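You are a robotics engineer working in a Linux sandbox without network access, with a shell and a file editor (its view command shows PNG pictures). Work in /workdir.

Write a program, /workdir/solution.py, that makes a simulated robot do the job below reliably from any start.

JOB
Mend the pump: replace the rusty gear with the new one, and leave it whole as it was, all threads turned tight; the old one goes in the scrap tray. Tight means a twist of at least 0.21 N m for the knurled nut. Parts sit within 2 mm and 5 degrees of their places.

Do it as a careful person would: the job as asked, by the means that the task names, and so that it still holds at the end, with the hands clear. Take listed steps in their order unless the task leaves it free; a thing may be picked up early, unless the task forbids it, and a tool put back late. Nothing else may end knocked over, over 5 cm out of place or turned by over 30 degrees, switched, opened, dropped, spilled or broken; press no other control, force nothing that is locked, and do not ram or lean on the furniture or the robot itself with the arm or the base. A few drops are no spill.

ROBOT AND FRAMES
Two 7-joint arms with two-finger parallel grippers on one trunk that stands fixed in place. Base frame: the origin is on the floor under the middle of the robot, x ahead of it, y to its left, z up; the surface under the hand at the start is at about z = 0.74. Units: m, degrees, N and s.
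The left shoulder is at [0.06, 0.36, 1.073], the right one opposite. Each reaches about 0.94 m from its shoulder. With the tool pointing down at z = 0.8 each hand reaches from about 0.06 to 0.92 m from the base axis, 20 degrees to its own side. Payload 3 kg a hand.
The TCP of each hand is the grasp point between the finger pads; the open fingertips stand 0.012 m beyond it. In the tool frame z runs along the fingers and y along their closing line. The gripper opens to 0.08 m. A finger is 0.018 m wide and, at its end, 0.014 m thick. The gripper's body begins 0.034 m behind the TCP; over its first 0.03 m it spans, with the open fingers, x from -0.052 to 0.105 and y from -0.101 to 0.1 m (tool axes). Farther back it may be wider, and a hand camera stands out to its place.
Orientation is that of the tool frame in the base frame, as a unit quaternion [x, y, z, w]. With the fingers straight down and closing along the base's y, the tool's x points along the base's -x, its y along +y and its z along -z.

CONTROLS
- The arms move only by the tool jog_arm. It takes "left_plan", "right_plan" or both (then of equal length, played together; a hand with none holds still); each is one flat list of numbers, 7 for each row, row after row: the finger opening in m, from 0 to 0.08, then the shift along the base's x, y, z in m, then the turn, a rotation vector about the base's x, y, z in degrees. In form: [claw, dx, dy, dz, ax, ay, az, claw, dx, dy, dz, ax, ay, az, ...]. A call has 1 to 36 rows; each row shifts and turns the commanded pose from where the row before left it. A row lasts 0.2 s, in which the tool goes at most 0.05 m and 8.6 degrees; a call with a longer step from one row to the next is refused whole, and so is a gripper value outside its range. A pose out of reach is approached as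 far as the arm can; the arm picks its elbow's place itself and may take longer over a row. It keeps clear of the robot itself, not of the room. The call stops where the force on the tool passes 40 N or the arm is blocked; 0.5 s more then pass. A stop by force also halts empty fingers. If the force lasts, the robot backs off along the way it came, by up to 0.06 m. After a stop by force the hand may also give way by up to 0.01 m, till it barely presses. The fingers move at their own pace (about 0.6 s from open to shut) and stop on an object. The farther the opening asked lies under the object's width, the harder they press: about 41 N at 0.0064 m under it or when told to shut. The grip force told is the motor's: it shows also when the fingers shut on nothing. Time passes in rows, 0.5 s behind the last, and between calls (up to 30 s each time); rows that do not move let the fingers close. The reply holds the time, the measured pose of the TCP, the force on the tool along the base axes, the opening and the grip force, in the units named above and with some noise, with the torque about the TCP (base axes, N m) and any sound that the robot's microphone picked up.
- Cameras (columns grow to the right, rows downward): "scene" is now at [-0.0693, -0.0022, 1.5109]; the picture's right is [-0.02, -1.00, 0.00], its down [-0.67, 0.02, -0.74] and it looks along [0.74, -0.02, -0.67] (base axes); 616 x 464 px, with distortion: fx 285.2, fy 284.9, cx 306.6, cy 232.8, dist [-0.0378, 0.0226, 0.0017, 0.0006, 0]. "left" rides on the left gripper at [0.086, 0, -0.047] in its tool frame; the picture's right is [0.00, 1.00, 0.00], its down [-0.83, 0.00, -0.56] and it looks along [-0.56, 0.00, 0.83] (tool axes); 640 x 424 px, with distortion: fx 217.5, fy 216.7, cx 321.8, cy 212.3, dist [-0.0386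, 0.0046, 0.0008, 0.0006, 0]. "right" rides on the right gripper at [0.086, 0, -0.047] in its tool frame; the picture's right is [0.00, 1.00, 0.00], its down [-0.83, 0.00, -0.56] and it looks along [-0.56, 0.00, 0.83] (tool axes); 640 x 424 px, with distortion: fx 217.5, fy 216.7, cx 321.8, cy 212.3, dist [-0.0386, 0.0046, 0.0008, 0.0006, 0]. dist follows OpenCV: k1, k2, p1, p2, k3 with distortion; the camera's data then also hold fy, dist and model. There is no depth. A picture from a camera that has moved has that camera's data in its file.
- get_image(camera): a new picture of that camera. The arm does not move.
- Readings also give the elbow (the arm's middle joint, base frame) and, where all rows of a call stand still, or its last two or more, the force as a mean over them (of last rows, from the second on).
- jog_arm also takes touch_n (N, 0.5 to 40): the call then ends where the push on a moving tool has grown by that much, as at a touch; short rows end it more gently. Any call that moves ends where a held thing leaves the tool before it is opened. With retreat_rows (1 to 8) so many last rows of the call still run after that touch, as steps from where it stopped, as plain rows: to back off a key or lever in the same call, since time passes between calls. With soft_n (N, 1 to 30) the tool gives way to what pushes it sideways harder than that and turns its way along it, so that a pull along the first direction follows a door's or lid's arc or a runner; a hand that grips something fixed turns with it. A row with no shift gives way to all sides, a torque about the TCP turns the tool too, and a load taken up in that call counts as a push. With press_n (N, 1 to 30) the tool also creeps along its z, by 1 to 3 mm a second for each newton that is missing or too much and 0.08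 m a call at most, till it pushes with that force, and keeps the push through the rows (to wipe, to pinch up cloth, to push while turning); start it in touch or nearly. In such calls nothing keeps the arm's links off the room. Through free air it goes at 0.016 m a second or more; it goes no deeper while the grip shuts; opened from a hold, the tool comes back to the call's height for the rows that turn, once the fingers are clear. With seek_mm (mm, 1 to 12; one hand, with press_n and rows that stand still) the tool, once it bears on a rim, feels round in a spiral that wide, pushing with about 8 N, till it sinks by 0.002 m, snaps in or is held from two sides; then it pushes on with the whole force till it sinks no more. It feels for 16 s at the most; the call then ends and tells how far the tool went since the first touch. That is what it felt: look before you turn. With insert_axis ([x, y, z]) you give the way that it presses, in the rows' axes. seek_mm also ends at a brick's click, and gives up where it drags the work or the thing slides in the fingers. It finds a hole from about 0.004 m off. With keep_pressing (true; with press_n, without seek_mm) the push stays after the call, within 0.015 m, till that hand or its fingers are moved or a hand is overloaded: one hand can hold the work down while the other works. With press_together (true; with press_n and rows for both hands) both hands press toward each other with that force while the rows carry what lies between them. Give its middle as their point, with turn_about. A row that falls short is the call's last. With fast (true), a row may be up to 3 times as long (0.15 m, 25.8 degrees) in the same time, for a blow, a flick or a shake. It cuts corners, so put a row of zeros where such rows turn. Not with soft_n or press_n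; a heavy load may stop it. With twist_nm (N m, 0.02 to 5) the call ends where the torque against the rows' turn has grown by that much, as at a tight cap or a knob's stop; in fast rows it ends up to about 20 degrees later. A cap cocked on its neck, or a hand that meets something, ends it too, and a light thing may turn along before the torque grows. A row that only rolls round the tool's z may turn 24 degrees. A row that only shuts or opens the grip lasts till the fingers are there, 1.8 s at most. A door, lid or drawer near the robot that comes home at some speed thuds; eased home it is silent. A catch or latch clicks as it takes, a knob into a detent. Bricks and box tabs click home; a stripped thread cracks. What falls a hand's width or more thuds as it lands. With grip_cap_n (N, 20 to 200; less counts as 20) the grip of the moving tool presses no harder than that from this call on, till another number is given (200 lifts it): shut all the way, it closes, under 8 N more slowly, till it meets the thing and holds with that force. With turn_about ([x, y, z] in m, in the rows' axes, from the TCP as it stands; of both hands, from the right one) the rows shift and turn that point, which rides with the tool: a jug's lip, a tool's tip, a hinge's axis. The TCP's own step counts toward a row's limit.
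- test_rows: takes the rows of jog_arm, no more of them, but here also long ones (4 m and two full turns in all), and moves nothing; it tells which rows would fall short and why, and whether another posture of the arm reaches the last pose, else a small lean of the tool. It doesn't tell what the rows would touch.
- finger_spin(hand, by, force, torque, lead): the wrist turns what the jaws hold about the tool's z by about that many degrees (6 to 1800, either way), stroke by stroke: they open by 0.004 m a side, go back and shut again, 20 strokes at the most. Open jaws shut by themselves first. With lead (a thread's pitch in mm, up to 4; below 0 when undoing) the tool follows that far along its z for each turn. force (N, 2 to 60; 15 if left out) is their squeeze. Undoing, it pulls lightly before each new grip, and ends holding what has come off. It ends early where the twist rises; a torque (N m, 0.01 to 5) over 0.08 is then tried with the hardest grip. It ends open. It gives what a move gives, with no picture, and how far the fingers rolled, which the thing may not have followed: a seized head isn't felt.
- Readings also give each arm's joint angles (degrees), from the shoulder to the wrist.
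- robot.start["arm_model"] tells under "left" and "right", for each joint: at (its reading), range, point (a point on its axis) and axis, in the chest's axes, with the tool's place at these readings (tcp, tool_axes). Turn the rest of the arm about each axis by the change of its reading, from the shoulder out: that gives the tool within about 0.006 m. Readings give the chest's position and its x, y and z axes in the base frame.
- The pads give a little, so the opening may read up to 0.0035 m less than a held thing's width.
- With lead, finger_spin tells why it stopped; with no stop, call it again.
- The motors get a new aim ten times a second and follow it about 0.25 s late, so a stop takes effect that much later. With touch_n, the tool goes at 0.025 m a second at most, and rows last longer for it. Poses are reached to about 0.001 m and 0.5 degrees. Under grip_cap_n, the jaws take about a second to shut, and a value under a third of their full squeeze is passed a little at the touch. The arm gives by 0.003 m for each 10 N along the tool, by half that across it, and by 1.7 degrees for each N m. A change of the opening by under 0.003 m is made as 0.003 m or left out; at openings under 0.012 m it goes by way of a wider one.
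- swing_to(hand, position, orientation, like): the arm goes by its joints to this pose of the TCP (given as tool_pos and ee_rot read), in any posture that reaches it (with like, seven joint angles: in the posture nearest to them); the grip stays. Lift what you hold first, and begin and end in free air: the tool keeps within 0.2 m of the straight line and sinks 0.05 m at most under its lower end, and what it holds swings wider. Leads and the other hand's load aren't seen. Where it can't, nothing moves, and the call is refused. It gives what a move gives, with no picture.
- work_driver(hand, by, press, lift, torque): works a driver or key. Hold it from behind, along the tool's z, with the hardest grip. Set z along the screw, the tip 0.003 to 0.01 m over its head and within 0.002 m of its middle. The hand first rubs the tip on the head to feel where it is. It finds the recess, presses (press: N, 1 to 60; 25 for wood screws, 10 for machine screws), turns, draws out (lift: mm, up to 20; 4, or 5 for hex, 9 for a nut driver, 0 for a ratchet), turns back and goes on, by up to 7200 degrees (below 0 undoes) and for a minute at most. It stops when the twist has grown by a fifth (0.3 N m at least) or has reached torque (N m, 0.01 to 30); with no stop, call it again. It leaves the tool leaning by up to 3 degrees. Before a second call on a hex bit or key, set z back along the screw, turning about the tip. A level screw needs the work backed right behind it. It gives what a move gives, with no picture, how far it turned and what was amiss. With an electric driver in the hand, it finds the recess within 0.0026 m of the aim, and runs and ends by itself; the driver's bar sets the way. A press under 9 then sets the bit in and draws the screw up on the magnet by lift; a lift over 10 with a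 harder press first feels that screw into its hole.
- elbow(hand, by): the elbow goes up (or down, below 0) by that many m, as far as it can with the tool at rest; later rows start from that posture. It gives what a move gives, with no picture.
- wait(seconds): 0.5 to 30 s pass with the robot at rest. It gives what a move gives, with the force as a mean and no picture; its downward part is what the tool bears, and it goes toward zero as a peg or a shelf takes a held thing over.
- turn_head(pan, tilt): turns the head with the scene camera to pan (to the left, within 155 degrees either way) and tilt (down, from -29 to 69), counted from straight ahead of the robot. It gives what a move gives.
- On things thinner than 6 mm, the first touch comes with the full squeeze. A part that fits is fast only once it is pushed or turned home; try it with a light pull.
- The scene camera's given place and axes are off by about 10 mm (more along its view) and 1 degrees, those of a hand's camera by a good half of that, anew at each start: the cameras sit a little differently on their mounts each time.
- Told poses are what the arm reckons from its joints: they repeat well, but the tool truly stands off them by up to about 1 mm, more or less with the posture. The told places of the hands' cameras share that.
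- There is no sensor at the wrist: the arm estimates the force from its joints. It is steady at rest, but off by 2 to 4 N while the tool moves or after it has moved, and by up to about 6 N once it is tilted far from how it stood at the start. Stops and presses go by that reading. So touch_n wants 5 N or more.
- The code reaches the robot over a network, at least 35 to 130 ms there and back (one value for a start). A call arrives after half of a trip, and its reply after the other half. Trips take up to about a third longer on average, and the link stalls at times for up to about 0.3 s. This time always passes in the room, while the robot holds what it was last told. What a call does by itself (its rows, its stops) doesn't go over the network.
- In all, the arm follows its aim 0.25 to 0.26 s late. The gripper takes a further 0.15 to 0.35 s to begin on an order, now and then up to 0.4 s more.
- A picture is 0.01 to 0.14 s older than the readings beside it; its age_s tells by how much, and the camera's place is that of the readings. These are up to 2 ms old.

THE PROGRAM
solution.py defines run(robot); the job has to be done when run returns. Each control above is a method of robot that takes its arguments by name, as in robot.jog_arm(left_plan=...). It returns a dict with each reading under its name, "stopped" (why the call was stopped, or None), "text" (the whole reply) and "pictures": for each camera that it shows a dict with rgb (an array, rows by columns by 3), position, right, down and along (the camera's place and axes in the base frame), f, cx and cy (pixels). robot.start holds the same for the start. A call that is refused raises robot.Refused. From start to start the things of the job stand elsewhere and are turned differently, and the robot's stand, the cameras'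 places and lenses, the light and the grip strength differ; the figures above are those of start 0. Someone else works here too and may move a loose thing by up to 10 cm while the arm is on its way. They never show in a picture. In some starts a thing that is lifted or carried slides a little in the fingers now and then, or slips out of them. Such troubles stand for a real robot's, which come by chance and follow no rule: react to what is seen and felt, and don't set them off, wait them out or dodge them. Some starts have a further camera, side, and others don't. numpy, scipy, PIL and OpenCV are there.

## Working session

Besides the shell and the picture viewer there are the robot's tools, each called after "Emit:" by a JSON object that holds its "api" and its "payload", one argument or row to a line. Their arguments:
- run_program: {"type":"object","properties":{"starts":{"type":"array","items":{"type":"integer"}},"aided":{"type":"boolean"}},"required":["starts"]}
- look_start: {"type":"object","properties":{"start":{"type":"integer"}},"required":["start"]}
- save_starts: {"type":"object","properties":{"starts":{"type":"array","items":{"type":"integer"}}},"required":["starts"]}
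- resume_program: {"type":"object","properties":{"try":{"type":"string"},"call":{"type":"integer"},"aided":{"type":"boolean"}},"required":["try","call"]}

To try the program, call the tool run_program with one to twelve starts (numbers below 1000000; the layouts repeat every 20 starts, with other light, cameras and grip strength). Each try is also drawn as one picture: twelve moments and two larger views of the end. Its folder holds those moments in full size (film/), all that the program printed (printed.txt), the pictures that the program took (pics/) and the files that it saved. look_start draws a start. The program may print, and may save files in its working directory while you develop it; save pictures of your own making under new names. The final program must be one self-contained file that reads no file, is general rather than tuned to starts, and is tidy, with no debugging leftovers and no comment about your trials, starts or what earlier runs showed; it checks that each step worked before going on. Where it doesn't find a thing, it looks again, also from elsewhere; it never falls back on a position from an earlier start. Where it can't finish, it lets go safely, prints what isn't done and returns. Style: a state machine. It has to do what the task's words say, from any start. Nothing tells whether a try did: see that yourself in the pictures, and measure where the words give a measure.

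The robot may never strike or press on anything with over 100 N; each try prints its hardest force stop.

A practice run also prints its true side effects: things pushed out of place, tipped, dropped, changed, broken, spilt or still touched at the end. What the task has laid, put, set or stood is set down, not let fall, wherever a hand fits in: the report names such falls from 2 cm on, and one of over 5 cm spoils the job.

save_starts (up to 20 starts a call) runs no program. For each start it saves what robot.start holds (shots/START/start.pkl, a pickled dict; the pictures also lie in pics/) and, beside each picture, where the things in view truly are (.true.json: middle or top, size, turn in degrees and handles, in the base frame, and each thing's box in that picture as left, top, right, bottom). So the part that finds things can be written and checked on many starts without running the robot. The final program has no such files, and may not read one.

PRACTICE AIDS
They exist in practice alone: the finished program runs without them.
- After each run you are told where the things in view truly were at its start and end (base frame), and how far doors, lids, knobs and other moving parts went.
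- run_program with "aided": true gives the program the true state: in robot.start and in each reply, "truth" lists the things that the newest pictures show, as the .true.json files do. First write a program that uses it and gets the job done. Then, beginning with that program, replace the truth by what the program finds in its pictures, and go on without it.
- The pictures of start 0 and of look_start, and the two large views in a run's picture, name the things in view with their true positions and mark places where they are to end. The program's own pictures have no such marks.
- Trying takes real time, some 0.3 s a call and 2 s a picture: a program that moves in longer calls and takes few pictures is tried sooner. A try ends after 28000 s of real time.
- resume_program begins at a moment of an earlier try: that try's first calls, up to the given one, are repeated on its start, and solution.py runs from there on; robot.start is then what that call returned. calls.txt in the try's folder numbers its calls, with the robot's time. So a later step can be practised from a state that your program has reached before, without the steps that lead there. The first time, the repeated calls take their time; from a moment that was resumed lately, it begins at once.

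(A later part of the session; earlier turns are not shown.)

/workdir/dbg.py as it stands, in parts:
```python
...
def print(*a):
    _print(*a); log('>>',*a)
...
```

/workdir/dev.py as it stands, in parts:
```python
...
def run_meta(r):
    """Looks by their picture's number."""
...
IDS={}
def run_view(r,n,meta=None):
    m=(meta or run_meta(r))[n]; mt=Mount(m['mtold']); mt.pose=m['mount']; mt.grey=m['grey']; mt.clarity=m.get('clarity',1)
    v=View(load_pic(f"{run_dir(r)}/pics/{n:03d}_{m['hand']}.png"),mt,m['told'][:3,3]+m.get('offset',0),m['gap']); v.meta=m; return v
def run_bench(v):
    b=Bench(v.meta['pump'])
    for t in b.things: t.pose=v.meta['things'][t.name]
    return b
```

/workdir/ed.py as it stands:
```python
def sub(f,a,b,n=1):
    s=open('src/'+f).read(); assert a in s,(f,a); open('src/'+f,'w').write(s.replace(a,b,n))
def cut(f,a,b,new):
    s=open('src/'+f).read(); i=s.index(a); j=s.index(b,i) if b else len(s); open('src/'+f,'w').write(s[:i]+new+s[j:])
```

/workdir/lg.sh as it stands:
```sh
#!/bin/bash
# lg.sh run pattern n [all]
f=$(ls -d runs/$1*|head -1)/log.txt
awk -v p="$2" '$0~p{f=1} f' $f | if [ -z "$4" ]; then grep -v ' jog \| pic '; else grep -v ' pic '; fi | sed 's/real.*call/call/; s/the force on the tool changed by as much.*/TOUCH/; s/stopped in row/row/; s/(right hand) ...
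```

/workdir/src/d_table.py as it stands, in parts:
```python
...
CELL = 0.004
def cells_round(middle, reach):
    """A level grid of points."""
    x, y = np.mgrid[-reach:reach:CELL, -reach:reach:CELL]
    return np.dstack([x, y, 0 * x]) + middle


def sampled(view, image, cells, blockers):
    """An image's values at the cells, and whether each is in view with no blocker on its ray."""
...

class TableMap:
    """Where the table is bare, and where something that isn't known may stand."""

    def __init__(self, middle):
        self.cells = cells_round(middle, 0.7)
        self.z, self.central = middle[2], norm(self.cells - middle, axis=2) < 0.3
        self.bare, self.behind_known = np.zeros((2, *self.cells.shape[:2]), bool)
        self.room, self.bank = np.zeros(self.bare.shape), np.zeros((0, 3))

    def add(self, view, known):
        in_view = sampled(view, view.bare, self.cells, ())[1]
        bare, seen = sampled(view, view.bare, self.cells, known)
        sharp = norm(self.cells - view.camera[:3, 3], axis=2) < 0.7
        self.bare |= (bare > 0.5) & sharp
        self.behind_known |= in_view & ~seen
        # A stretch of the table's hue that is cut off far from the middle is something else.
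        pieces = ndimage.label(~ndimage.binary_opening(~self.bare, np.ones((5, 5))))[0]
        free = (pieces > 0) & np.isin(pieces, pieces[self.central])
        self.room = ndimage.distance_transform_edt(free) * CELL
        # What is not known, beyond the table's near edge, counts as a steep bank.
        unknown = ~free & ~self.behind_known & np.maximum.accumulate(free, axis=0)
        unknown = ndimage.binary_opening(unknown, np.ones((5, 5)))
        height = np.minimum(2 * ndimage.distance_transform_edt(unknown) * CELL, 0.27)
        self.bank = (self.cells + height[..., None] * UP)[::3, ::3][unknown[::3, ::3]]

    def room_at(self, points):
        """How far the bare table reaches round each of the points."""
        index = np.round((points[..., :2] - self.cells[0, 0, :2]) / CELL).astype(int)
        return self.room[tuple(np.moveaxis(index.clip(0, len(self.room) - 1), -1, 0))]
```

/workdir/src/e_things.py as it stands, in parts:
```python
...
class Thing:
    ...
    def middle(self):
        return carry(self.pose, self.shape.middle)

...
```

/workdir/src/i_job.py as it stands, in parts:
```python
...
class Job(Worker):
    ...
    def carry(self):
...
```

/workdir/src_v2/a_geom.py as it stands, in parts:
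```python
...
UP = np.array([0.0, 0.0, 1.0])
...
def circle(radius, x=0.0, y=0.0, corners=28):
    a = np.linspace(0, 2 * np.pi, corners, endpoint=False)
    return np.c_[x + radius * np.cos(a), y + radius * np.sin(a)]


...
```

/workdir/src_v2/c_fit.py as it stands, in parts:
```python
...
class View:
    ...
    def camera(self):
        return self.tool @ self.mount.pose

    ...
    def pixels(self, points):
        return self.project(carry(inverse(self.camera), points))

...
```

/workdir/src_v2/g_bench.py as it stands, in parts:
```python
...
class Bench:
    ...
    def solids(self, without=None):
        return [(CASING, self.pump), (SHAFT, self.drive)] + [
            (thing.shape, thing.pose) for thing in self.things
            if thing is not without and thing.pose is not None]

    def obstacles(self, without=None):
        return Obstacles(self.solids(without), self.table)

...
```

Emit:
{"api": "run_program", "payload": {
  "starts": [13,25,33,32,34,36,37,38],
  "aided": true
}}

```text
start 13: the program ran to its end; ended at 1468 s after 559 calls; force stops 0; side effects: none; picture: runs/030_start13/film.png
truly, at the start (base frame, m): drive gear middle [0.68, 0.019, 0.798], turned -90.0 degrees; new gear middle [0.798, 0.093, 0.767], turned -139.0 degrees; wear plate middle [0.68, 0.0, 0.798], turned -90.0 degrees; pump cover middle [0.68, 0.0, 0.813], turned -90.0 degrees; knurled nut middle [0.68, 0.058, 0.832], turned -90.0 degrees; knurled nut middle [0.68, -0.058, 0.832], turned -90.0 degrees; scrap top [0.73, 0.3, 0.744], turned -90.0 degrees; gear block middle [0.74, -0.24, 0.752], turned -90.0 degrees; scrap tray middle [0.73, 0.3, 0.755], turned -90.0 degrees
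truly, at the end (base frame, m): drive gear middle [0.68, 0.019, 0.799], turned -89.0 degrees; new gear middle [0.68, -0.019, 0.787], turned 159.0 degrees; wear plate middle [0.68, 0.0, 0.798], turned -90.0 degrees; pump cover middle [0.68, 0.0, 0.813], turned -90.0 degrees; knurled nut middle [0.68, 0.058, 0.832], turned 152.0 degrees; knurled nut middle [0.68, -0.058, 0.832], turned 88.0 degrees; rusty gear middle [0.731, 0.3, 0.771], turned -105.0 degrees; scrap top [0.73, 0.3, 0.744], turned -90.0 degrees
The right hand takes the shaft-side nut to the table.
The right hand takes the far nut to the table.
The right hand takes the cover to the table.
The right hand takes the wear plate to the table.
The left hand takes the rusty gear to the tray.
The left hand takes the new gear to the table.
The right hand takes the new gear to its seat.
The right hand takes the wear plate to its seat.
The right hand takes the cover to its seat.
The right hand takes the far nut to its seat.
The right hand takes the shaft-side nut to its seat.
Done: the new gear is in, the pump is whole and tight, the rusty gear is in the tray.

start 25: the program ran to its end; ended at 1330 s after 559 calls; force stops 0; side effects: none; picture: runs/030_start25/film.png
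truly, at the start (base frame, m): drive gear middle [0.63, -0.081, 0.798], turned -90.0 degrees; new gear middle [0.608, -0.31, 0.767], turned -154.0 degrees; wear plate middle [0.63, -0.1, 0.798], turned -90.0 degrees; pump cover middle [0.63, -0.1, 0.813], turned -90.0 degrees; knurled nut middle [0.63, -0.042, 0.832], turned -90.0 degrees; knurled nut middle [0.63, -0.158, 0.832], turned -90.0 degrees; scrap top [0.68, 0.2, 0.744], turned -90.0 degrees; scrap tray middle [0.68, 0.2, 0.755], turned -90.0 degrees; gear block middle [0.69, -0.34, 0.752], turned -90.0 degrees; gear pump leaflet middle [0.887, -0.163, 0.873], turned -95.0 degrees
truly, at the end (base frame, m): drive gear middle [0.63, -0.081, 0.799], turned -90.0 degrees; wear plate middle [0.63, -0.1, 0.798], turned -90.0 degrees; pump cover middle [0.63, -0.1, 0.813], turned -90.0 degrees; knurled nut middle [0.63, -0.042, 0.832], turned 73.0 degrees; knurled nut middle [0.63, -0.158, 0.832], turned 38.0 degrees; rusty gear middle [0.679, 0.167, 0.771], turned 165.0 degrees; scrap top [0.68, 0.2, 0.744], turned -90.0 degrees
The right hand takes the shaft-side nut to the table.
The right hand takes the far nut to the table.
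The right hand takes the cover to the table.
The right hand takes the wear plate to the table.
The right hand takes the rusty gear to the tray.
The right hand takes the new gear to its seat.
The right hand takes the wear plate to its seat.
The right hand takes the cover to its seat.
The right hand takes the far nut to its seat.
The right hand takes the shaft-side nut to its seat.
Done: the new gear is in, the pump is whole and tight, the rusty gear is in the tray.

start 33: the program ran to its end; ended at 1209 s after 531 calls; force stops 0; side effects: none; picture: runs/030_start33/film.png
truly, at the start (base frame, m): drive gear middle [0.68, 0.019, 0.798], turned -90.0 degrees; new gear middle [0.798, 0.093, 0.767], turned -139.0 degrees; wear plate middle [0.68, 0.0, 0.798], turned -90.0 degrees; pump cover middle [0.68, 0.0, 0.813], turned -90.0 degrees; knurled nut middle [0.68, 0.058, 0.832], turned -90.0 degrees; knurled nut middle [0.68, -0.058, 0.832], turned -90.0 degrees; scrap top [0.73, 0.3, 0.744], turned -90.0 degrees; gear block middle [0.74, -0.24, 0.752], turned -90.0 degrees
truly, at the end (base frame, m): drive gear middle [0.68, 0.019, 0.799], turned -88.0 degrees; wear plate middle [0.68, 0.0, 0.798], turned -90.0 degrees; pump cover middle [0.68, 0.0, 0.813], turned -90.0 degrees; knurled nut middle [0.68, 0.058, 0.832], turned 152.0 degrees; knurled nut middle [0.68, -0.058, 0.832], turned 84.0 degrees; rusty gear middle [0.732, 0.3, 0.771], turned -76.0 degrees; scrap top [0.73, 0.3, 0.744], turned -90.0 degrees
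The right hand takes the shaft-side nut to the table.
The right hand takes the far nut to the table.
The right hand takes the cover to the table.
The right hand takes the wear plate to the table.
The left hand takes the rusty gear to the tray.
The left hand takes the new gear to its seat.
The right hand takes the wear plate to its seat.
The right hand takes the cover to its seat.
The right hand takes the far nut to its seat.
The right hand takes the shaft-side nut to its seat.
Done: the new gear is in, the pump is whole and tight, the rusty gear is in the tray.

start 32: the program ran to its end; ended at 1023 s after 360 calls; force stops 0; side effects: none; picture: runs/030_start32/film.png
truly, at the start (base frame, m): drive gear middle [0.63, -0.081, 0.798], turned -90.0 degrees; new gear middle [0.733, -0.112, 0.767], turned -104.0 degrees; wear plate middle [0.63, -0.1, 0.798], turned -90.0 degrees; pump cover middle [0.63, -0.1, 0.813], turned -90.0 degrees; knurled nut middle [0.63, -0.042, 0.832], turned -90.0 degrees; knurled nut middle [0.63, -0.158, 0.832], turned -90.0 degrees; scrap top [0.68, 0.2, 0.744], turned -90.0 degrees; scrap tray middle [0.68, 0.2, 0.755], turned -90.0 degrees; gear block middle [0.69, -0.34, 0.752], turned -90.0 degrees
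truly, at the end (base frame, m): drive gear middle [0.63, -0.081, 0.799], turned -90.0 degrees; new gear middle [0.816, -0.2, 0.762], turned 128.0 degrees; wear plate middle [0.483, -0.008, 0.744], turned -60.0 degrees; pump cover middle [0.483, -0.188, 0.751], turned -90.0 degrees; knurled nut middle [0.483, -0.403, 0.756], turned -65.0 degrees; knurled nut middle [0.481, -0.33, 0.756], turned 41.0 degrees; rusty gear middle [0.679, 0.173, 0.771], turned 165.0 degrees; scrap top [0.68, 0.2, 0.744], turned -90.0 degrees
The right hand takes the shaft-side nut to the table.
The right hand takes the far nut to the table.
The right hand takes the cover to the table.
Trouble in LIFT: the right hand stopped in row 8 (right hand): the held thing left the tool; the commanded pose is now the measured one
The right hand takes the cover to the table.
The right hand takes the wear plate to the table.
The right hand takes the rusty gear to the tray.
The right hand takes the new gear to its seat.
Trouble in CARRY: the right hand stopped in row 10 (right hand): the held thing left the tool; the commanded pose is now the measured one
The right hand takes the new gear to the table.
Trouble in GRASP: the fingers met something on the way to the new gear
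The right hand takes the new gear to the table.
Trouble in GRASP: the fingers met something on the way to the new gear
The right hand takes the new gear to the table.
Trouble in GRASP: the fingers met something on the way to the new gear
Not done: not in place, or not tight: new gear, wear plate, cover, far nut, shaft-side nut

start 34: the program ran to its end; ended at 1284 s after 564 calls; force stops 0; side effects: none; picture: runs/030_start34/film.png
truly, at the start (base frame, m): drive gear middle [0.73, -0.131, 0.798], turned -90.0 degrees; new gear middle [0.718, -0.348, 0.767], turned -40.0 degrees; wear plate middle [0.73, -0.15, 0.798], turned -90.0 degrees; pump cover middle [0.73, -0.15, 0.813], turned -90.0 degrees; knurled nut middle [0.73, -0.092, 0.832], turned -90.0 degrees; knurled nut middle [0.73, -0.208, 0.832], turned -90.0 degrees; scrap top [0.78, 0.15, 0.744], turned -90.0 degrees; gear block middle [0.79, -0.39, 0.752], turned -90.0 degrees; scrap tray middle [0.78, 0.15, 0.755], turned -90.0 degrees
truly, at the end (base frame, m): drive gear middle [0.73, -0.131, 0.799], turned -93.0 degrees; wear plate middle [0.73, -0.15, 0.798], turned -89.0 degrees; pump cover middle [0.73, -0.15, 0.813], turned -90.0 degrees; knurled nut middle [0.73, -0.092, 0.832], turned -163.0 degrees; knurled nut middle [0.73, -0.208, 0.832], turned -173.0 degrees; rusty gear middle [0.783, 0.122, 0.771], turned 178.0 degrees; scrap top [0.78, 0.15, 0.744], turned -90.0 degrees
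The right hand takes the shaft-side nut to the table.
Trouble in CARRY: the right hand stopped in row 16 (right hand): the held thing left the tool; the commanded pose is now the measured one
The right hand takes the far nut to the table.
The right hand takes the cover to the table.
The right hand takes the wear plate to the table.
The right hand takes the rusty gear to the tray.
The right hand takes the new gear to its seat.
The right hand takes the wear plate to its seat.
The right hand takes the cover to its seat.
The right hand takes the far nut to its seat.
Trouble in CARRY: the right hand stopped in row 14 (right hand): the held thing left the tool; the commanded pose is now the measured one
The right hand takes the far nut to its seat.
The right hand takes the shaft-side nut to its seat.
Done: the new gear is in, the pump is whole and tight, the rusty gear is in the tray.

start 36: the program ran to its end; ended at 1674 s after 648 calls; force stops 1, the hardest at 94 N; side effects: none; picture: runs/030_start36/film.png
truly, at the start (base frame, m): drive gear middle [0.63, -0.081, 0.798], turned -90.0 degrees; new gear middle [0.731, -0.079, 0.767], turned -176.0 degrees; wear plate middle [0.63, -0.1, 0.798], turned -90.0 degrees; pump cover middle [0.63, -0.1, 0.813], turned -90.0 degrees; knurled nut middle [0.63, -0.042, 0.832], turned -90.0 degrees; knurled nut middle [0.63, -0.158, 0.832], turned -90.0 degrees; scrap top [0.68, 0.2, 0.744], turned -90.0 degrees; scrap tray middle [0.68, 0.2, 0.755], turned -90.0 degrees; gear block middle [0.69, -0.34, 0.752], turned -90.0 degrees; gear pump leaflet middle [0.881, -0.105, 0.873], turned -92.0 degrees
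truly, at the end (base frame, m): drive gear middle [0.63, -0.081, 0.799], turned -90.0 degrees; new gear middle [0.63, -0.12, 0.787], turned -173.0 degrees; wear plate middle [0.63, -0.1, 0.798], turned -90.0 degrees; pump cover middle [0.63, -0.1, 0.813], turned -90.0 degrees; knurled nut middle [0.63, -0.042, 0.832], turned -126.0 degrees; knurled nut middle [0.63, -0.158, 0.832], turned -111.0 degrees; rusty gear middle [0.68, 0.167, 0.771], turned 164.0 degrees; scrap top [0.68, 0.2, 0.744], turned -90.0 degrees
The right hand takes the shaft-side nut to the table.
The right hand takes the far nut to the table.
Trouble in CARRY: the right hand stopped in row 20 (right hand): the held thing left the tool; the commanded pose is now the measured one
The right hand takes the cover to the table.
The right hand takes the wear plate to the table.
The right hand takes the rusty gear to the tray.
The right hand takes the new gear to its seat.
The right hand takes the wear plate to its seat.
Trouble in CARRY: the right hand stopped in row 16 (right hand): the held thing left the tool; the commanded pose is now the measured one
The right hand draws the wear plate clear.
Trouble in DRAG: the right hand stopped in row 9 (right hand): the force on the tool passed its limit at 94 N (the readings are from after the stop); the commanded pose is now the measured one
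The right hand draws the wear plate clear.
The right hand takes the wear plate to its seat.
The right hand takes the cover to its seat.
The right hand takes the far nut to the table.
The right hand takes the far nut to its seat.
The right hand takes the shaft-side nut to its seat.
Done: the new gear is in, the pump is whole and tight, the rusty gear is in the tray.

start 37: the program ran to its end; ended at 1202 s after 521 calls; force stops 0; side effects: none; picture: runs/030_start37/film.png
truly, at the start (base frame, m): drive gear middle [0.63, -0.131, 0.798], turned -90.0 degrees; new gear middle [0.845, -0.366, 0.767], turned -55.0 degrees; wear plate middle [0.63, -0.15, 0.798], turned -90.0 degrees; pump cover middle [0.63, -0.15, 0.813], turned -90.0 degrees; knurled nut middle [0.63, -0.092, 0.832], turned -90.0 degrees; knurled nut middle [0.63, -0.208, 0.832], turned -90.0 degrees; scrap top [0.68, 0.15, 0.744], turned -90.0 degrees; scrap tray middle [0.68, 0.15, 0.755], turned -90.0 degrees; gear block middle [0.69, -0.39, 0.752], turned -90.0 degrees; gear pump leaflet middle [0.907, -0.036, 0.873], turned -101.0 degrees
truly, at the end (base frame, m): drive gear middle [0.63, -0.131, 0.799], turned -89.0 degrees; new gear middle [0.63, -0.17, 0.786], turned -64.0 degrees; wear plate middle [0.63, -0.15, 0.798], turned -90.0 degrees; pump cover middle [0.63, -0.15, 0.813], turned -90.0 degrees; knurled nut middle [0.63, -0.092, 0.832], turned 76.0 degrees; knurled nut middle [0.63, -0.208, 0.832], turned 67.0 degrees; rusty gear middle [0.68, 0.122, 0.771], turned -105.0 degrees; scrap top [0.68, 0.15, 0.744], turned -90.0 degrees
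The right hand takes the shaft-side nut to the table.
The right hand takes the far nut to the table.
The right hand takes the cover to the table.
The right hand takes the wear plate to the table.
The right hand takes the rusty gear to the tray.
The right hand takes the new gear to its seat.
The right hand takes the wear plate to its seat.
The right hand takes the cover to its seat.
The right hand takes the far nut to its seat.
The right hand takes the shaft-side nut to its seat.
Done: the new gear is in, the pump is whole and tight, the rusty gear is in the tray.

start 38: the program ran to its end; ended at 1314 s after 579 calls; force stops 0; side effects: none; picture: runs/030_start38/film.png
truly, at the start (base frame, m): drive gear middle [0.63, -0.131, 0.798], turned -90.0 degrees; new gear middle [0.588, -0.367, 0.767], turned -71.0 degrees; wear plate middle [0.63, -0.15, 0.798], turned -90.0 degrees; pump cover middle [0.63, -0.15, 0.813], turned -90.0 degrees; knurled nut middle [0.63, -0.092, 0.832], turned -90.0 degrees; knurled nut middle [0.63, -0.208, 0.832], turned -90.0 degrees; scrap top [0.68, 0.15, 0.744], turned -90.0 degrees; gear block middle [0.69, -0.39, 0.752], turned -90.0 degrees; gear pump leaflet middle [0.848, -0.25, 0.873], turned -93.0 degrees; scrap tray middle [0.68, 0.15, 0.755], turned -90.0 degrees
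truly, at the end (base frame, m): drive gear middle [0.63, -0.131, 0.799], turned -88.0 degrees; new gear middle [0.63, -0.17, 0.787], turned -63.0 degrees; wear plate middle [0.63, -0.15, 0.798], turned -91.0 degrees; pump cover middle [0.63, -0.15, 0.813], turned -90.0 degrees; knurled nut middle [0.63, -0.092, 0.832], turned 73.0 degrees; knurled nut middle [0.63, -0.208, 0.832], turned 81.0 degrees; rusty gear middle [0.679, 0.119, 0.771], turned -106.0 degrees; scrap top [0.68, 0.15, 0.744], turned -90.0 degrees
The right hand takes the shaft-side nut to the table.
The right hand takes the far nut to the table.
The right hand takes the cover to the table.
The right hand takes the wear plate to the table.
The right hand takes the rusty gear to the tray.
The right hand takes the new gear to its seat.
The right hand takes the wear plate to its seat.
The right hand takes the cover to its seat.
The right hand takes the far nut to its seat.
The right hand takes the shaft-side nut to its seat.
Done: the new gear is in, the pump is whole and tight, the rusty gear is in the tray.
```

```bash
cd /workdir && ./lg.sh 030_start36 'Trouble in CARRY.*row 16' 40 a | grep -A40 identify | cut -c1-230 | head -24; echo; ./lg.sh 030_start32 'PLAN new gear' 70 | cut -c1-200 | grep -v '== [CRL]\|anchor'| head -30
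```

```text
 945.2 identify wear plate 0.98 near [617.9 -92.2 798.1] (554.8,-55.1,744.7) tilt 11.1 yaw 91.4 0.98@11 0.22@1 0.20@2 5.0s | truth-est [-0. -0.9 0.2] tilt 11 yaw -89.0 
 945.2 == CHOOSE wear plate SEAT call 352
 945.2 == PLAN wear plate SEAT call 352
 945.2 == DRAG wear plate TABLE call 352
 945.2 >> The right hand draws the wear plate clear.
 955.2 jog r 19 (553.5,-55.2,819.9) yaw -48.2 lean [-0. 0.3] gap 77.7 F [-0.5 0.1 2.6] err [-0.5 -0.1 0.1] q 28 28 3 120 -3 32 82 
 956.9 jog r 1 (553.6,-55.2,819.8) yaw -48.2 lean [-0. 0.3] gap 0.0 F [-0.5 0.2 2.5] err [-0.4 -0.1 0. ] q 28 28 3 120 -3 32 82 
 961.8 jog r 24 {'touch_n': 6} (553.6,-54.9,768.9) yaw -48.1 lean [0. 0.1] gap 0.0 F [-1.7 0.2 2.9] err [0. 0. 0.] q 28 35 4 119 -4 26 83 STOP row 21 TOUCH
 964.2 jog r 38 {'press_n': 15} (548.4,-51.2,767.1) yaw -48.2 lean [-0. -0.1] gap 0.0 F [-1.3 0.8 2.5] err [0. 0. 0.] q 29 35 3 119 -5 26 84 STOP row 9 the force on the tool passed its limit at 94 N (the readings are fro
 964.2 >> Trouble in DRAG: the right hand row 9 the force on the tool passed its limit at 94 N (the readings are from after the stop); the commanded pose is now the measured one
 964.2 == RECOVER wear plate TABLE call 356
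 964.2 == RELEASE wear plate TABLE call 356
 965.0 jog r 1 (548.5,-51.0,767.8) yaw -48.2 lean [ 0. -0.3] gap 0.0 F [-0.8 0.9 1.7] err [0.1 0.2 0.7] q 29 35 3 119 -5 26 84 
 967.1 jog r 7 (548.2,-51.1,820.4) yaw -48.2 lean [ 0.1 -0.3] gap 0.0 F [-1.7 -0.1 1. ] err [-0.2 0.1 0.7] q 28 28 4 121 -4 31 83 
 967.1 == LOCATE wear plate TABLE call 358
 969.0 jog r 6 (553.8,-54.9,829.6) yaw -51.8 lean [ 0.1 -0.3] gap 79.7 F [-0.7 0.8 1.6] err [-0.2 0.2 0.8] q 28 27 3 121 -3 32 86 
 969.0 anchor [-0.5 -0.1 -0.6]
 973.4 jog r 17 (553.5,-54.8,829.2) yaw 25.2 lean [0.2 0.2] gap 79.7 F [-1.9 -0.1 1.9] err [-0.5 0.3 0.5] q 14 28 18 120 -14 34 16 
 973.4 anchor [-0.4 -0.4 0.7]
 973.4 identify wear plate 0.81 near [554. -55.1 748.8] (546.9,-51.1,739.5) tilt 0.3 yaw -91.0 0.81@0 0.81@0 0.70@8 2.3s | truth-est [0.1 0.1 0.4] tilt 0 yaw -91.0 
 973.4 == CHOOSE wear plate TABLE call 362
 973.4 == PLAN wear plate SEAT call 362
 973.4 == DRAG wear plate TABLE call 362
 973.4 >> The right hand draws the wear plate clear.

 690.8 == PLAN new gear SEAT call 292
 690.8 can_pass right True (733.2,-111.7,788.8) yaw 165.0 lean [ 0. -0.] (630.1,-119.1,807.8) yaw 123.5 lean [-0. -0.]
 690.8 >> The right hand takes the new gear to its seat.
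 690.8 == GRASP new gear SEAT call 293
 694.9 confirm new gear True (732.9,-111.5,740.0) tilt 0.0 yaw 34.7 0.67@0 | truth-est [-0.1 -0.7 -0.4] tilt 0 yaw -104.0
 712.3 >> Trouble in CARRY: the right hand row 10 the held thing left the tool; the commanded pose is now the measured one
 724.2 identify new gear 0.42 near [ 664.5 -117.5 775.9] (632.1,-102.5,823.5) tilt 106.2 yaw 178.2 0.42@106 0.37@74 0.25@140 88.9s | truth-est [156.6 -95.7 -53.6] tilt 90 yaw 129.0 
 762.6 identify new gear 0.15 near [ 658.4 -102.3 815.6] (638.4,-70.8,814.2) tilt 89.2 yaw 4.8 0.28@79 0.23@79 0.21@3 165.3s | truth-est [ 172.1 -100.2 -52.4] tilt 90 yaw 129.0 
 762.6 leads new gear [ 422.1 -435.6] [1034.1 232.4] [874.1 88.4] [ 342.1 -199.6] [1014.1 332.4] [ 822.1 -251.6] 0.4s
 802.7 identify new gear 0.29 near [ 822.1 -251.6 767.4] (853.7,-245.1,759.8) tilt 81.5 yaw -117.1 0.29@82 0.13@57 0.12@88 26.6s | truth-est [-11.7 48.9 -1.7] tilt 90 yaw 129.0 
 838.5 identify new gear 0.19 near [ 826.7 -246.9 763.7] (875.8,-253.8,780.0) tilt 127.4 yaw -23.8 0.19@127 0.16@101 0.15@79 48.2s | truth-est [-39.2 57.1 -1.2] tilt 90 yaw 129.0 
 838.5 leads new gear [674.1 320.4] [374.1 148.4] [ 498.1 -359.6] [706.1 32.4] [ 394.1 -287.6] [430.1 100.4] 0.3s
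 876.8 identify new gear 0.30 near [826.1 -39.6 767.4] (862.8,-30.4,754.2) tilt 72.3 yaw -173.7 0.30@72 0.18@103 0.15@66 25.5s | truth-est [ -21.7 -165.9 -0.4] tilt 90 yaw 129.0 
 913.0 identify new gear 0.16 near [836.7 -32.1 762.4] (846.5,7.1,761.0) tilt 92.1 yaw 15.6 0.17@79 0.16@92 0.16@92 59.6s | truth-est [ -34.9 -177.9 2.2] tilt 90 yaw 129.0 
 913.0 leads new gear [1018.1 -487.6] [ 930.1 -407.6] [ 470.1 -215.6] [486.1 -55.6] [ 470.1 -127.6] [446.1 -51.6] 0.3s
 953.0 identify new gear 0.55 near [ 818.1 -199.6 767.4] (798.7,-211.3,762.3) tilt 88.8 yaw 123.1 0.55@89 0.54@91 0.14@43 5.6s | truth-est [-4.8 -4.1 -0.7] tilt 90 yaw 129.0 
 953.0 == PLAN new gear SEAT call 332
 953.0 can_pass right True (816.5,-196.8,766.0) yaw 39.2 lean [ 15.8 -19.4] (482.2,192.1,763.8) yaw 90.0 lean [23.8 0. ]
 953.0 >> The right hand takes the new gear to the table.
 953.0 == GRASP new gear TABLE call 333
 965.4 confirm new gear True (798.1,-212.3,762.3) tilt 88.8 yaw 125.3 0.47@89 | truth-est [-3.5 -4. -0.7] tilt 90 yaw 129.0
 969.9 >> Trouble in GRASP: the fingers met something on the way to the new gear
 981.0 identify new gear 0.60 near [ 818.5 -194. 762.7] (798.9,-212.6,762.6) tilt 90.4 yaw 131.8 0.60@90 0.2s | truth-est [-4. -3.9 -0.2] tilt 90 yaw 129.0 
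 981.0 == PLAN new gear SEAT call 343
 981.0 can_pass right True (817.2,-196.3,765.8) yaw 39.6 lean [-12.3 -10.2] (482.2,193.5,764.6) yaw 90.0 lean [ 0.4 -0. ]
 981.0 >> The right hand takes the new gear to the table.
 981.0 == GRASP new gear TABLE call 344
 987.7 confirm new gear True (799.4,-212.4,762.6) tilt 90.4 yaw 131.3 0.55@90 | truth-est [-4.7 -4. -0.2] tilt 90 yaw 129.0
 992.5 >> Trouble in GRASP: the fingers met something on the way to the new gear
1007.2 identify new gear 0.56 near [ 820.7 -195. 762.2] (798.6,-213.6,762.6) tilt 91.2 yaw 133.4 0.56@91 0.2s | truth-est [-3.8 -3.7 0.2] tilt 90 yaw 128.0 
```

```bash
cd /workdir && ./lg.sh 030_start32 'GRASP new gear TABLE' 9 a | cut -c1-200; cat t_id.py; python3 - <<'EOF'
from dev import *
r='030_start32'; M=run_meta(r); ids=IDS[r]; print([(a,n) for a,n,p,o in ids[-5:]])
ims=[]
for a,ns,p,o in ids[-3:-1]:
    for n in ns:
        v=run_view(r,n,M); c=v.pixels(np.array([[.816,-.199,.762]]))[0].astype(int)
        im=np.pad(v.rgb,((90,90),(90,90),(0,0)))[c[1]:c[1]+180,c[0]:c[0]+180,::-1]
        ims.append(cv2.resize(np.clip(im,0,255).astype(np.uint8),None,fx=2,fy=2,interpolation=cv2.INTER_CUBIC))
cv2.imwrite('v/a.png',np.hstack(ims))
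EOF
```

```text
 953.0 == GRASP new gear TABLE call 333
 965.4 jog r 24 (815.6,-198.6,820.4) yaw 39.2 lean [ 15.6 -19.3] gap 60.0 F [ 0.1 -0.4 1.2] err [-1. -1.8 0.4] q -10 55 25 87 -15 21 -25 
 965.4 confirm new gear True (798.1,-212.3,762.3) tilt 88.8 yaw 125.3 0.47@89 | truth-est [-3.5 -4. -0.7] tilt 90 yaw 129.0
 966.8 jog r 3 (814.8,-198.9,820.6) yaw 41.2 lean [ 16.2 -18.8] gap 60.0 F [1.9 0.1 1.4] err [-0.6 -1.8 0.6] q -11 55 26 87 -15 22 -27 
 969.9 jog r 17 {'touch_n': 8} (815.4,-199.1,785.2) yaw 41.2 lean [ 16. -19.] gap 60.0 F [ 0.1 -0.3 2.5] err [0. 0. 0.] q -10 59 25 85 -16 20 -27 STOP row 13 TOUCH
 969.9 >> Trouble in GRASP: the fingers met something on the way to the new gear
 969.9 == RECOVER new gear TABLE call 337
 969.9 == RELEASE new gear TABLE call 337
 970.8 jog r 1 (815.2,-199.1,784.9) yaw 41.2 lean [ 16.1 -18.9] gap 60.0 F [ 0.2 -0.2 1.9] err [-0.2 0. -0.3] q -10 59 25 85 -16 20 -27 
# t_id.py run thing n1,n2,.. [x,y,z mm]
from dev import *
np.set_printoptions(precision=1,suppress=True,linewidth=190)
r=sys.argv[1]; M=run_meta(r); ims=[]
for arg in sys.argv[3:]:
    ns,_,pt=arg.partition('@'); ns=[int(n) for n in ns.split(',')]
    V=[run_view(r,n,M) for n in ns]; b=run_bench(V[-1]); th=[t for t in b.things if sys.argv[2] in t.name][0]
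    if pt: pt=np.array([float(x) for x in pt.split(',')])*MM
    else:
        c=[x for x in IDS[r] if x[1]==ns]; pt=c[0][2] if c else b.leads(th,V)[0]
    t=time.time(); pose,l=b.identify(th,V,pt); print(ns,pt*1e3,round(l,2),pose is not None and (carry(pose,th.shape.middle)*1e3,round(tilt_of(pose),1)),round(time.time()-t,1),'s')
    for v in V[:2]:
        c=v.pixels(pt[None])[0]; im=overlay(v,[(th.shape,pose,[*v.hand,*b.solids(th)])] if pose is not None else [],scale=2,crop=False,rot=False)
        x0=int(np.clip(c[0]*2-320,0,640)); y0=int(np.clip(c[1]*2-240,0,848-480)); ims.append(cv2.rotate(im[y0:y0+480,x0:x0+640],cv2.ROTATE_180))
ims=[cv2.resize(i,(480,360),interpolation=cv2.INTER_AREA) for i in ims]
while len(ims)%4 and len(ims)>2: ims.append(0*ims[0])
cv2.imwrite('/tmp/v.png',np.vstack([np.hstack(ims[i:i+4]) for i in range(0,len(ims),4)]))
[('new gear', [370, 372]), ('new gear', [370, 372, 374, 376]), ('new gear', [379, 381]), ('new gear', [390, 392]), ('new gear', [402, 404])]
```

View /workdir/v/a.png

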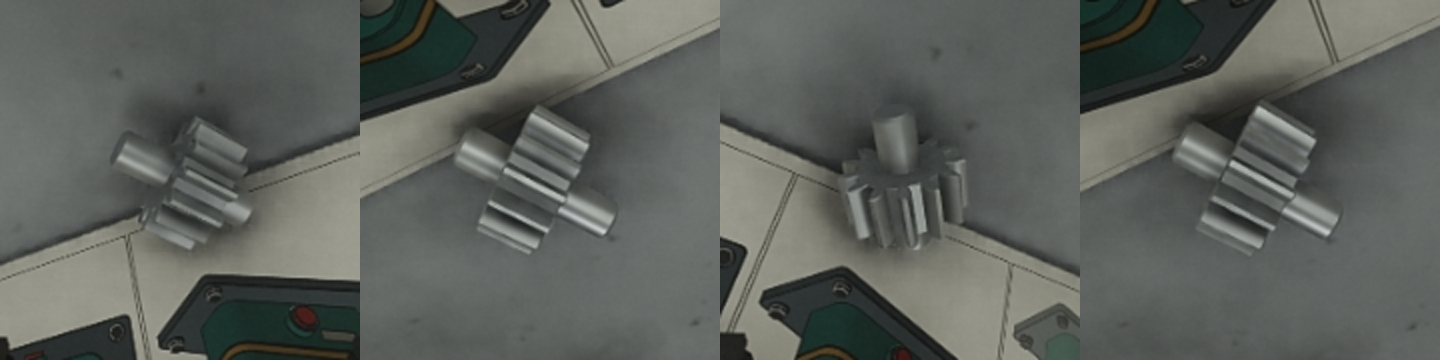

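```bash
cd /workdir && cat > t_map3.py <<'EOF'
from t_plan import *
def table_of(r,upto):
    M=run_meta(r); b=run_bench(run_view(r,upto,M)); last={M[k]['hand']:M[k] for k in sorted(M)}
    ks=sorted(M); used=set(n for a,ns,p,o in IDS[r] for n in ns)
    for k in ks:
        for key in ('grey','mount'): M[k][key]=last[M[k]['hand']][key]
    for i,k in enumerate(ks):
        if M[k]['pump'] is not None and k<=upto and (k<40 or k in used) and not M[k]['load']:
            nxt=ks[min(i+2,len(ks)-1)] if k>=40 else [n for n in ks if n>=40][0]
            b.table.add(run_view(r,k,M),run_bench(run_view(r,nxt,M)).solids())
    return b,M
if __name__=='__main__':
  ims=[]
  for r,n in zip(sys.argv[1::2],sys.argv[2::2]):
    b,M=table_of(r,int(n)); t=b.table; im=np.dstack([t.bare*120,(t.room>0)*120,t.behind_known*120]).astype(np.uint8)
    im=cv2.resize(im,None,fx=3,fy=3,interpolation=cv2.INTER_NEAREST)
    for P,col in ((t.bank,None),(b.obstacles().solid_points,(255,255,255))):
        for p in P:
            i,j=((p-t.cells[0,0])[:2]/CELL*3).astype(int); cv2.circle(im,(int(j),int(i)),2 if col is None else 0,col or (0,min(255,int(60+(p[2]-t.z)*2000)),255),-1)
    ims.append(im[::-1,::-1][250:720,200:850])
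  cv2.imwrite('v/map.png',np.hstack(ims))
EOF
python3 t_map3.py 030_start32 386; grep -h "truth" /dev/null; python3 - <<'EOF'
from dev import *
M=run_meta('030_start32')
print([t for m in M.values() for t in (m['truth'] or []) if 'leaflet' in t['name']][:1])
EOF
```

```text
[{'name': 'gear pump leaflet', 'centre': [0.92, -0.127, 0.873], 'size': [0.42, 0.193, 0.265], 'yaw': -87.0, 'tilt': 0, 'foot_top_z': [0.74, 1.005]}]Traceback (most recent call last):
  File "/workdir/t_map3.py", line 15, in <module>
    b,M=table_of(r,int(n)); t=b.table; im=np.dstack([t.bare*120,(t.room>0)*120,t.behind_known*120]).astype(np.uint8)
        ~~~~~~~~^^^^^^^^^^
  File "/workdir/t_map3.py", line 3, in table_of
    M=run_meta(r); b=run_bench(run_view(r,upto,M)); last={M[k]['hand']:M[k] for k in sorted(M)}
                               ~~~~~~~~^^^^^^^^^^
  File "/workdir/dev.py", line 49, in run_view
    m=(meta or run_meta(r))[n]; mt=Mount(m['mtold']); mt.pose=m['mount']; mt.grey=m['grey']; mt.clarity=m.get('clarity',1)
      ~~~~~~~~~~~~~~~~~~~~~^^^
KeyError: 386
```

View /workdir/v/map.png

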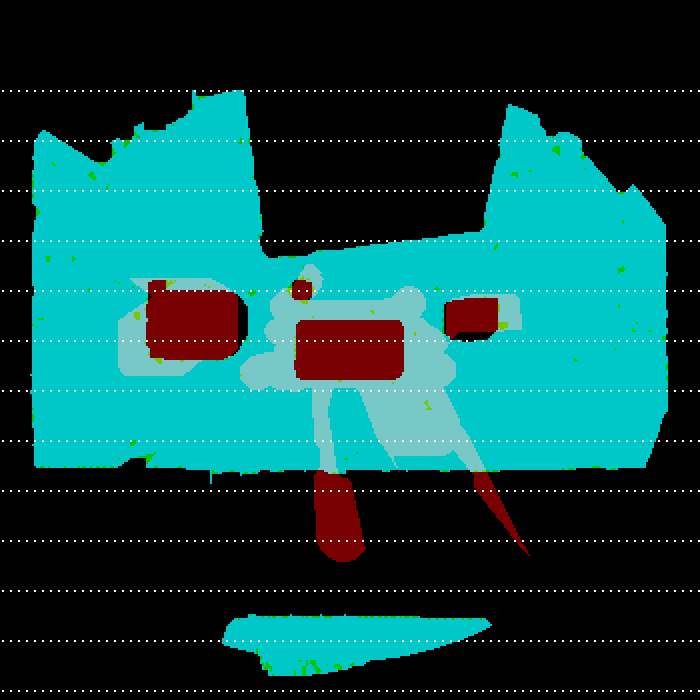

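```bash
cd /workdir && cat > /tmp/e5.py <<'EOF'
from ed import *
cut('d_table.py','class TableMap:','    def room_at','''class TableMap:
    """Where the table is bare, and where something that isn't known may stand."""

    def __init__(self, middle):
        self.cells = cells_round(middle, 0.7)
        self.z, self.central = middle[2], norm(self.cells - middle, axis=2) < 0.3
        self.bare, self.covered, self.behind_known = np.zeros((3, *self.cells.shape[:2]), bool)
        self.room, self.bank = np.zeros(self.bare.shape), np.zeros((0, 3))

    def add(self, view, known):
        in_view = sampled(view, view.bare, self.cells, ())[1]
        bare, seen = sampled(view, view.bare, self.cells, known)
        sharp = norm(self.cells - view.camera[:3, 3], axis=2) < 0.7
        self.bare |= (bare > 0.5) & sharp
        self.covered |= (bare <= 0.5) & seen & sharp
        self.behind_known |= in_view & ~seen
        # A stretch of the table's hue that is cut off far from the middle is something else.
        pieces = ndimage.label(~ndimage.binary_opening(~self.bare, np.ones((5, 5))))[0]
        free = (pieces > 0) & np.isin(pieces, pieces[self.central])
        self.room = ndimage.distance_transform_edt(free) * CELL
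        # What is not known, beyond the table's near edge, counts as a steep bank.
        unknown = ~free & (self.covered | ~self.behind_known) & np.maximum.accumulate(free, axis=0)
        unknown = ndimage.binary_opening(unknown & ~self.footprints(known), np.ones((5, 5)))
        height = np.minimum(2 * ndimage.distance_transform_edt(unknown) * CELL, 0.27)
        self.bank = (self.cells + height[..., None] * UP)[::2, ::2][unknown[::2, ::2]]

    def index(self, points):
        return np.round((points[..., :2] - self.cells[0, 0, :2]) / CELL).astype(np.int32)

    def footprints(self, solids):
        mask = np.zeros(self.bare.shape, np.uint8)
        for shape, T in solids:
            cv2.fillConvexPoly(mask, cv2.convexHull(self.index(carry(T, shape.corners))[:, ::-1].copy()), 1)
        return mask > 0

''')
sub('d_table.py','''        index = np.round((points[..., :2] - self.cells[0, 0, :2]) / CELL).astype(int)
        return self.room[tuple(np.moveaxis(index.clip(0, len(self.room) - 1), -1, 0))]''','''        return self.room[tuple(self.index(points).clip(0, len(self.room) - 1).T)]''')
EOF
python3 /tmp/e5.py; python3 t_map3.py 030_start32 390 030_start36 48 2>&1 | tail -3 ; python3 -c "
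from dev import *
print(sorted(run_meta('030_start36'))[:22])"
```

```text
    m=(meta or run_meta(r))[n]; mt=Mount(m['mtold']); mt.pose=m['mount']; mt.grey=m['grey']; mt.clarity=m.get('clarity',1)
      ~~~~~~~~~~~~~~~~~~~~~^^^
KeyError: 48
[3, 4, 8, 11, 14, 16, 22, 24, 27, 29, 32, 35, 38, 40, 43, 46, 49, 56, 59, 131, 134, 139]
```

```bash
cd /workdir && python3 t_map3.py 030_start32 390 030_start36 56 2>&1 | tail -3
```

```text
(no output)
```

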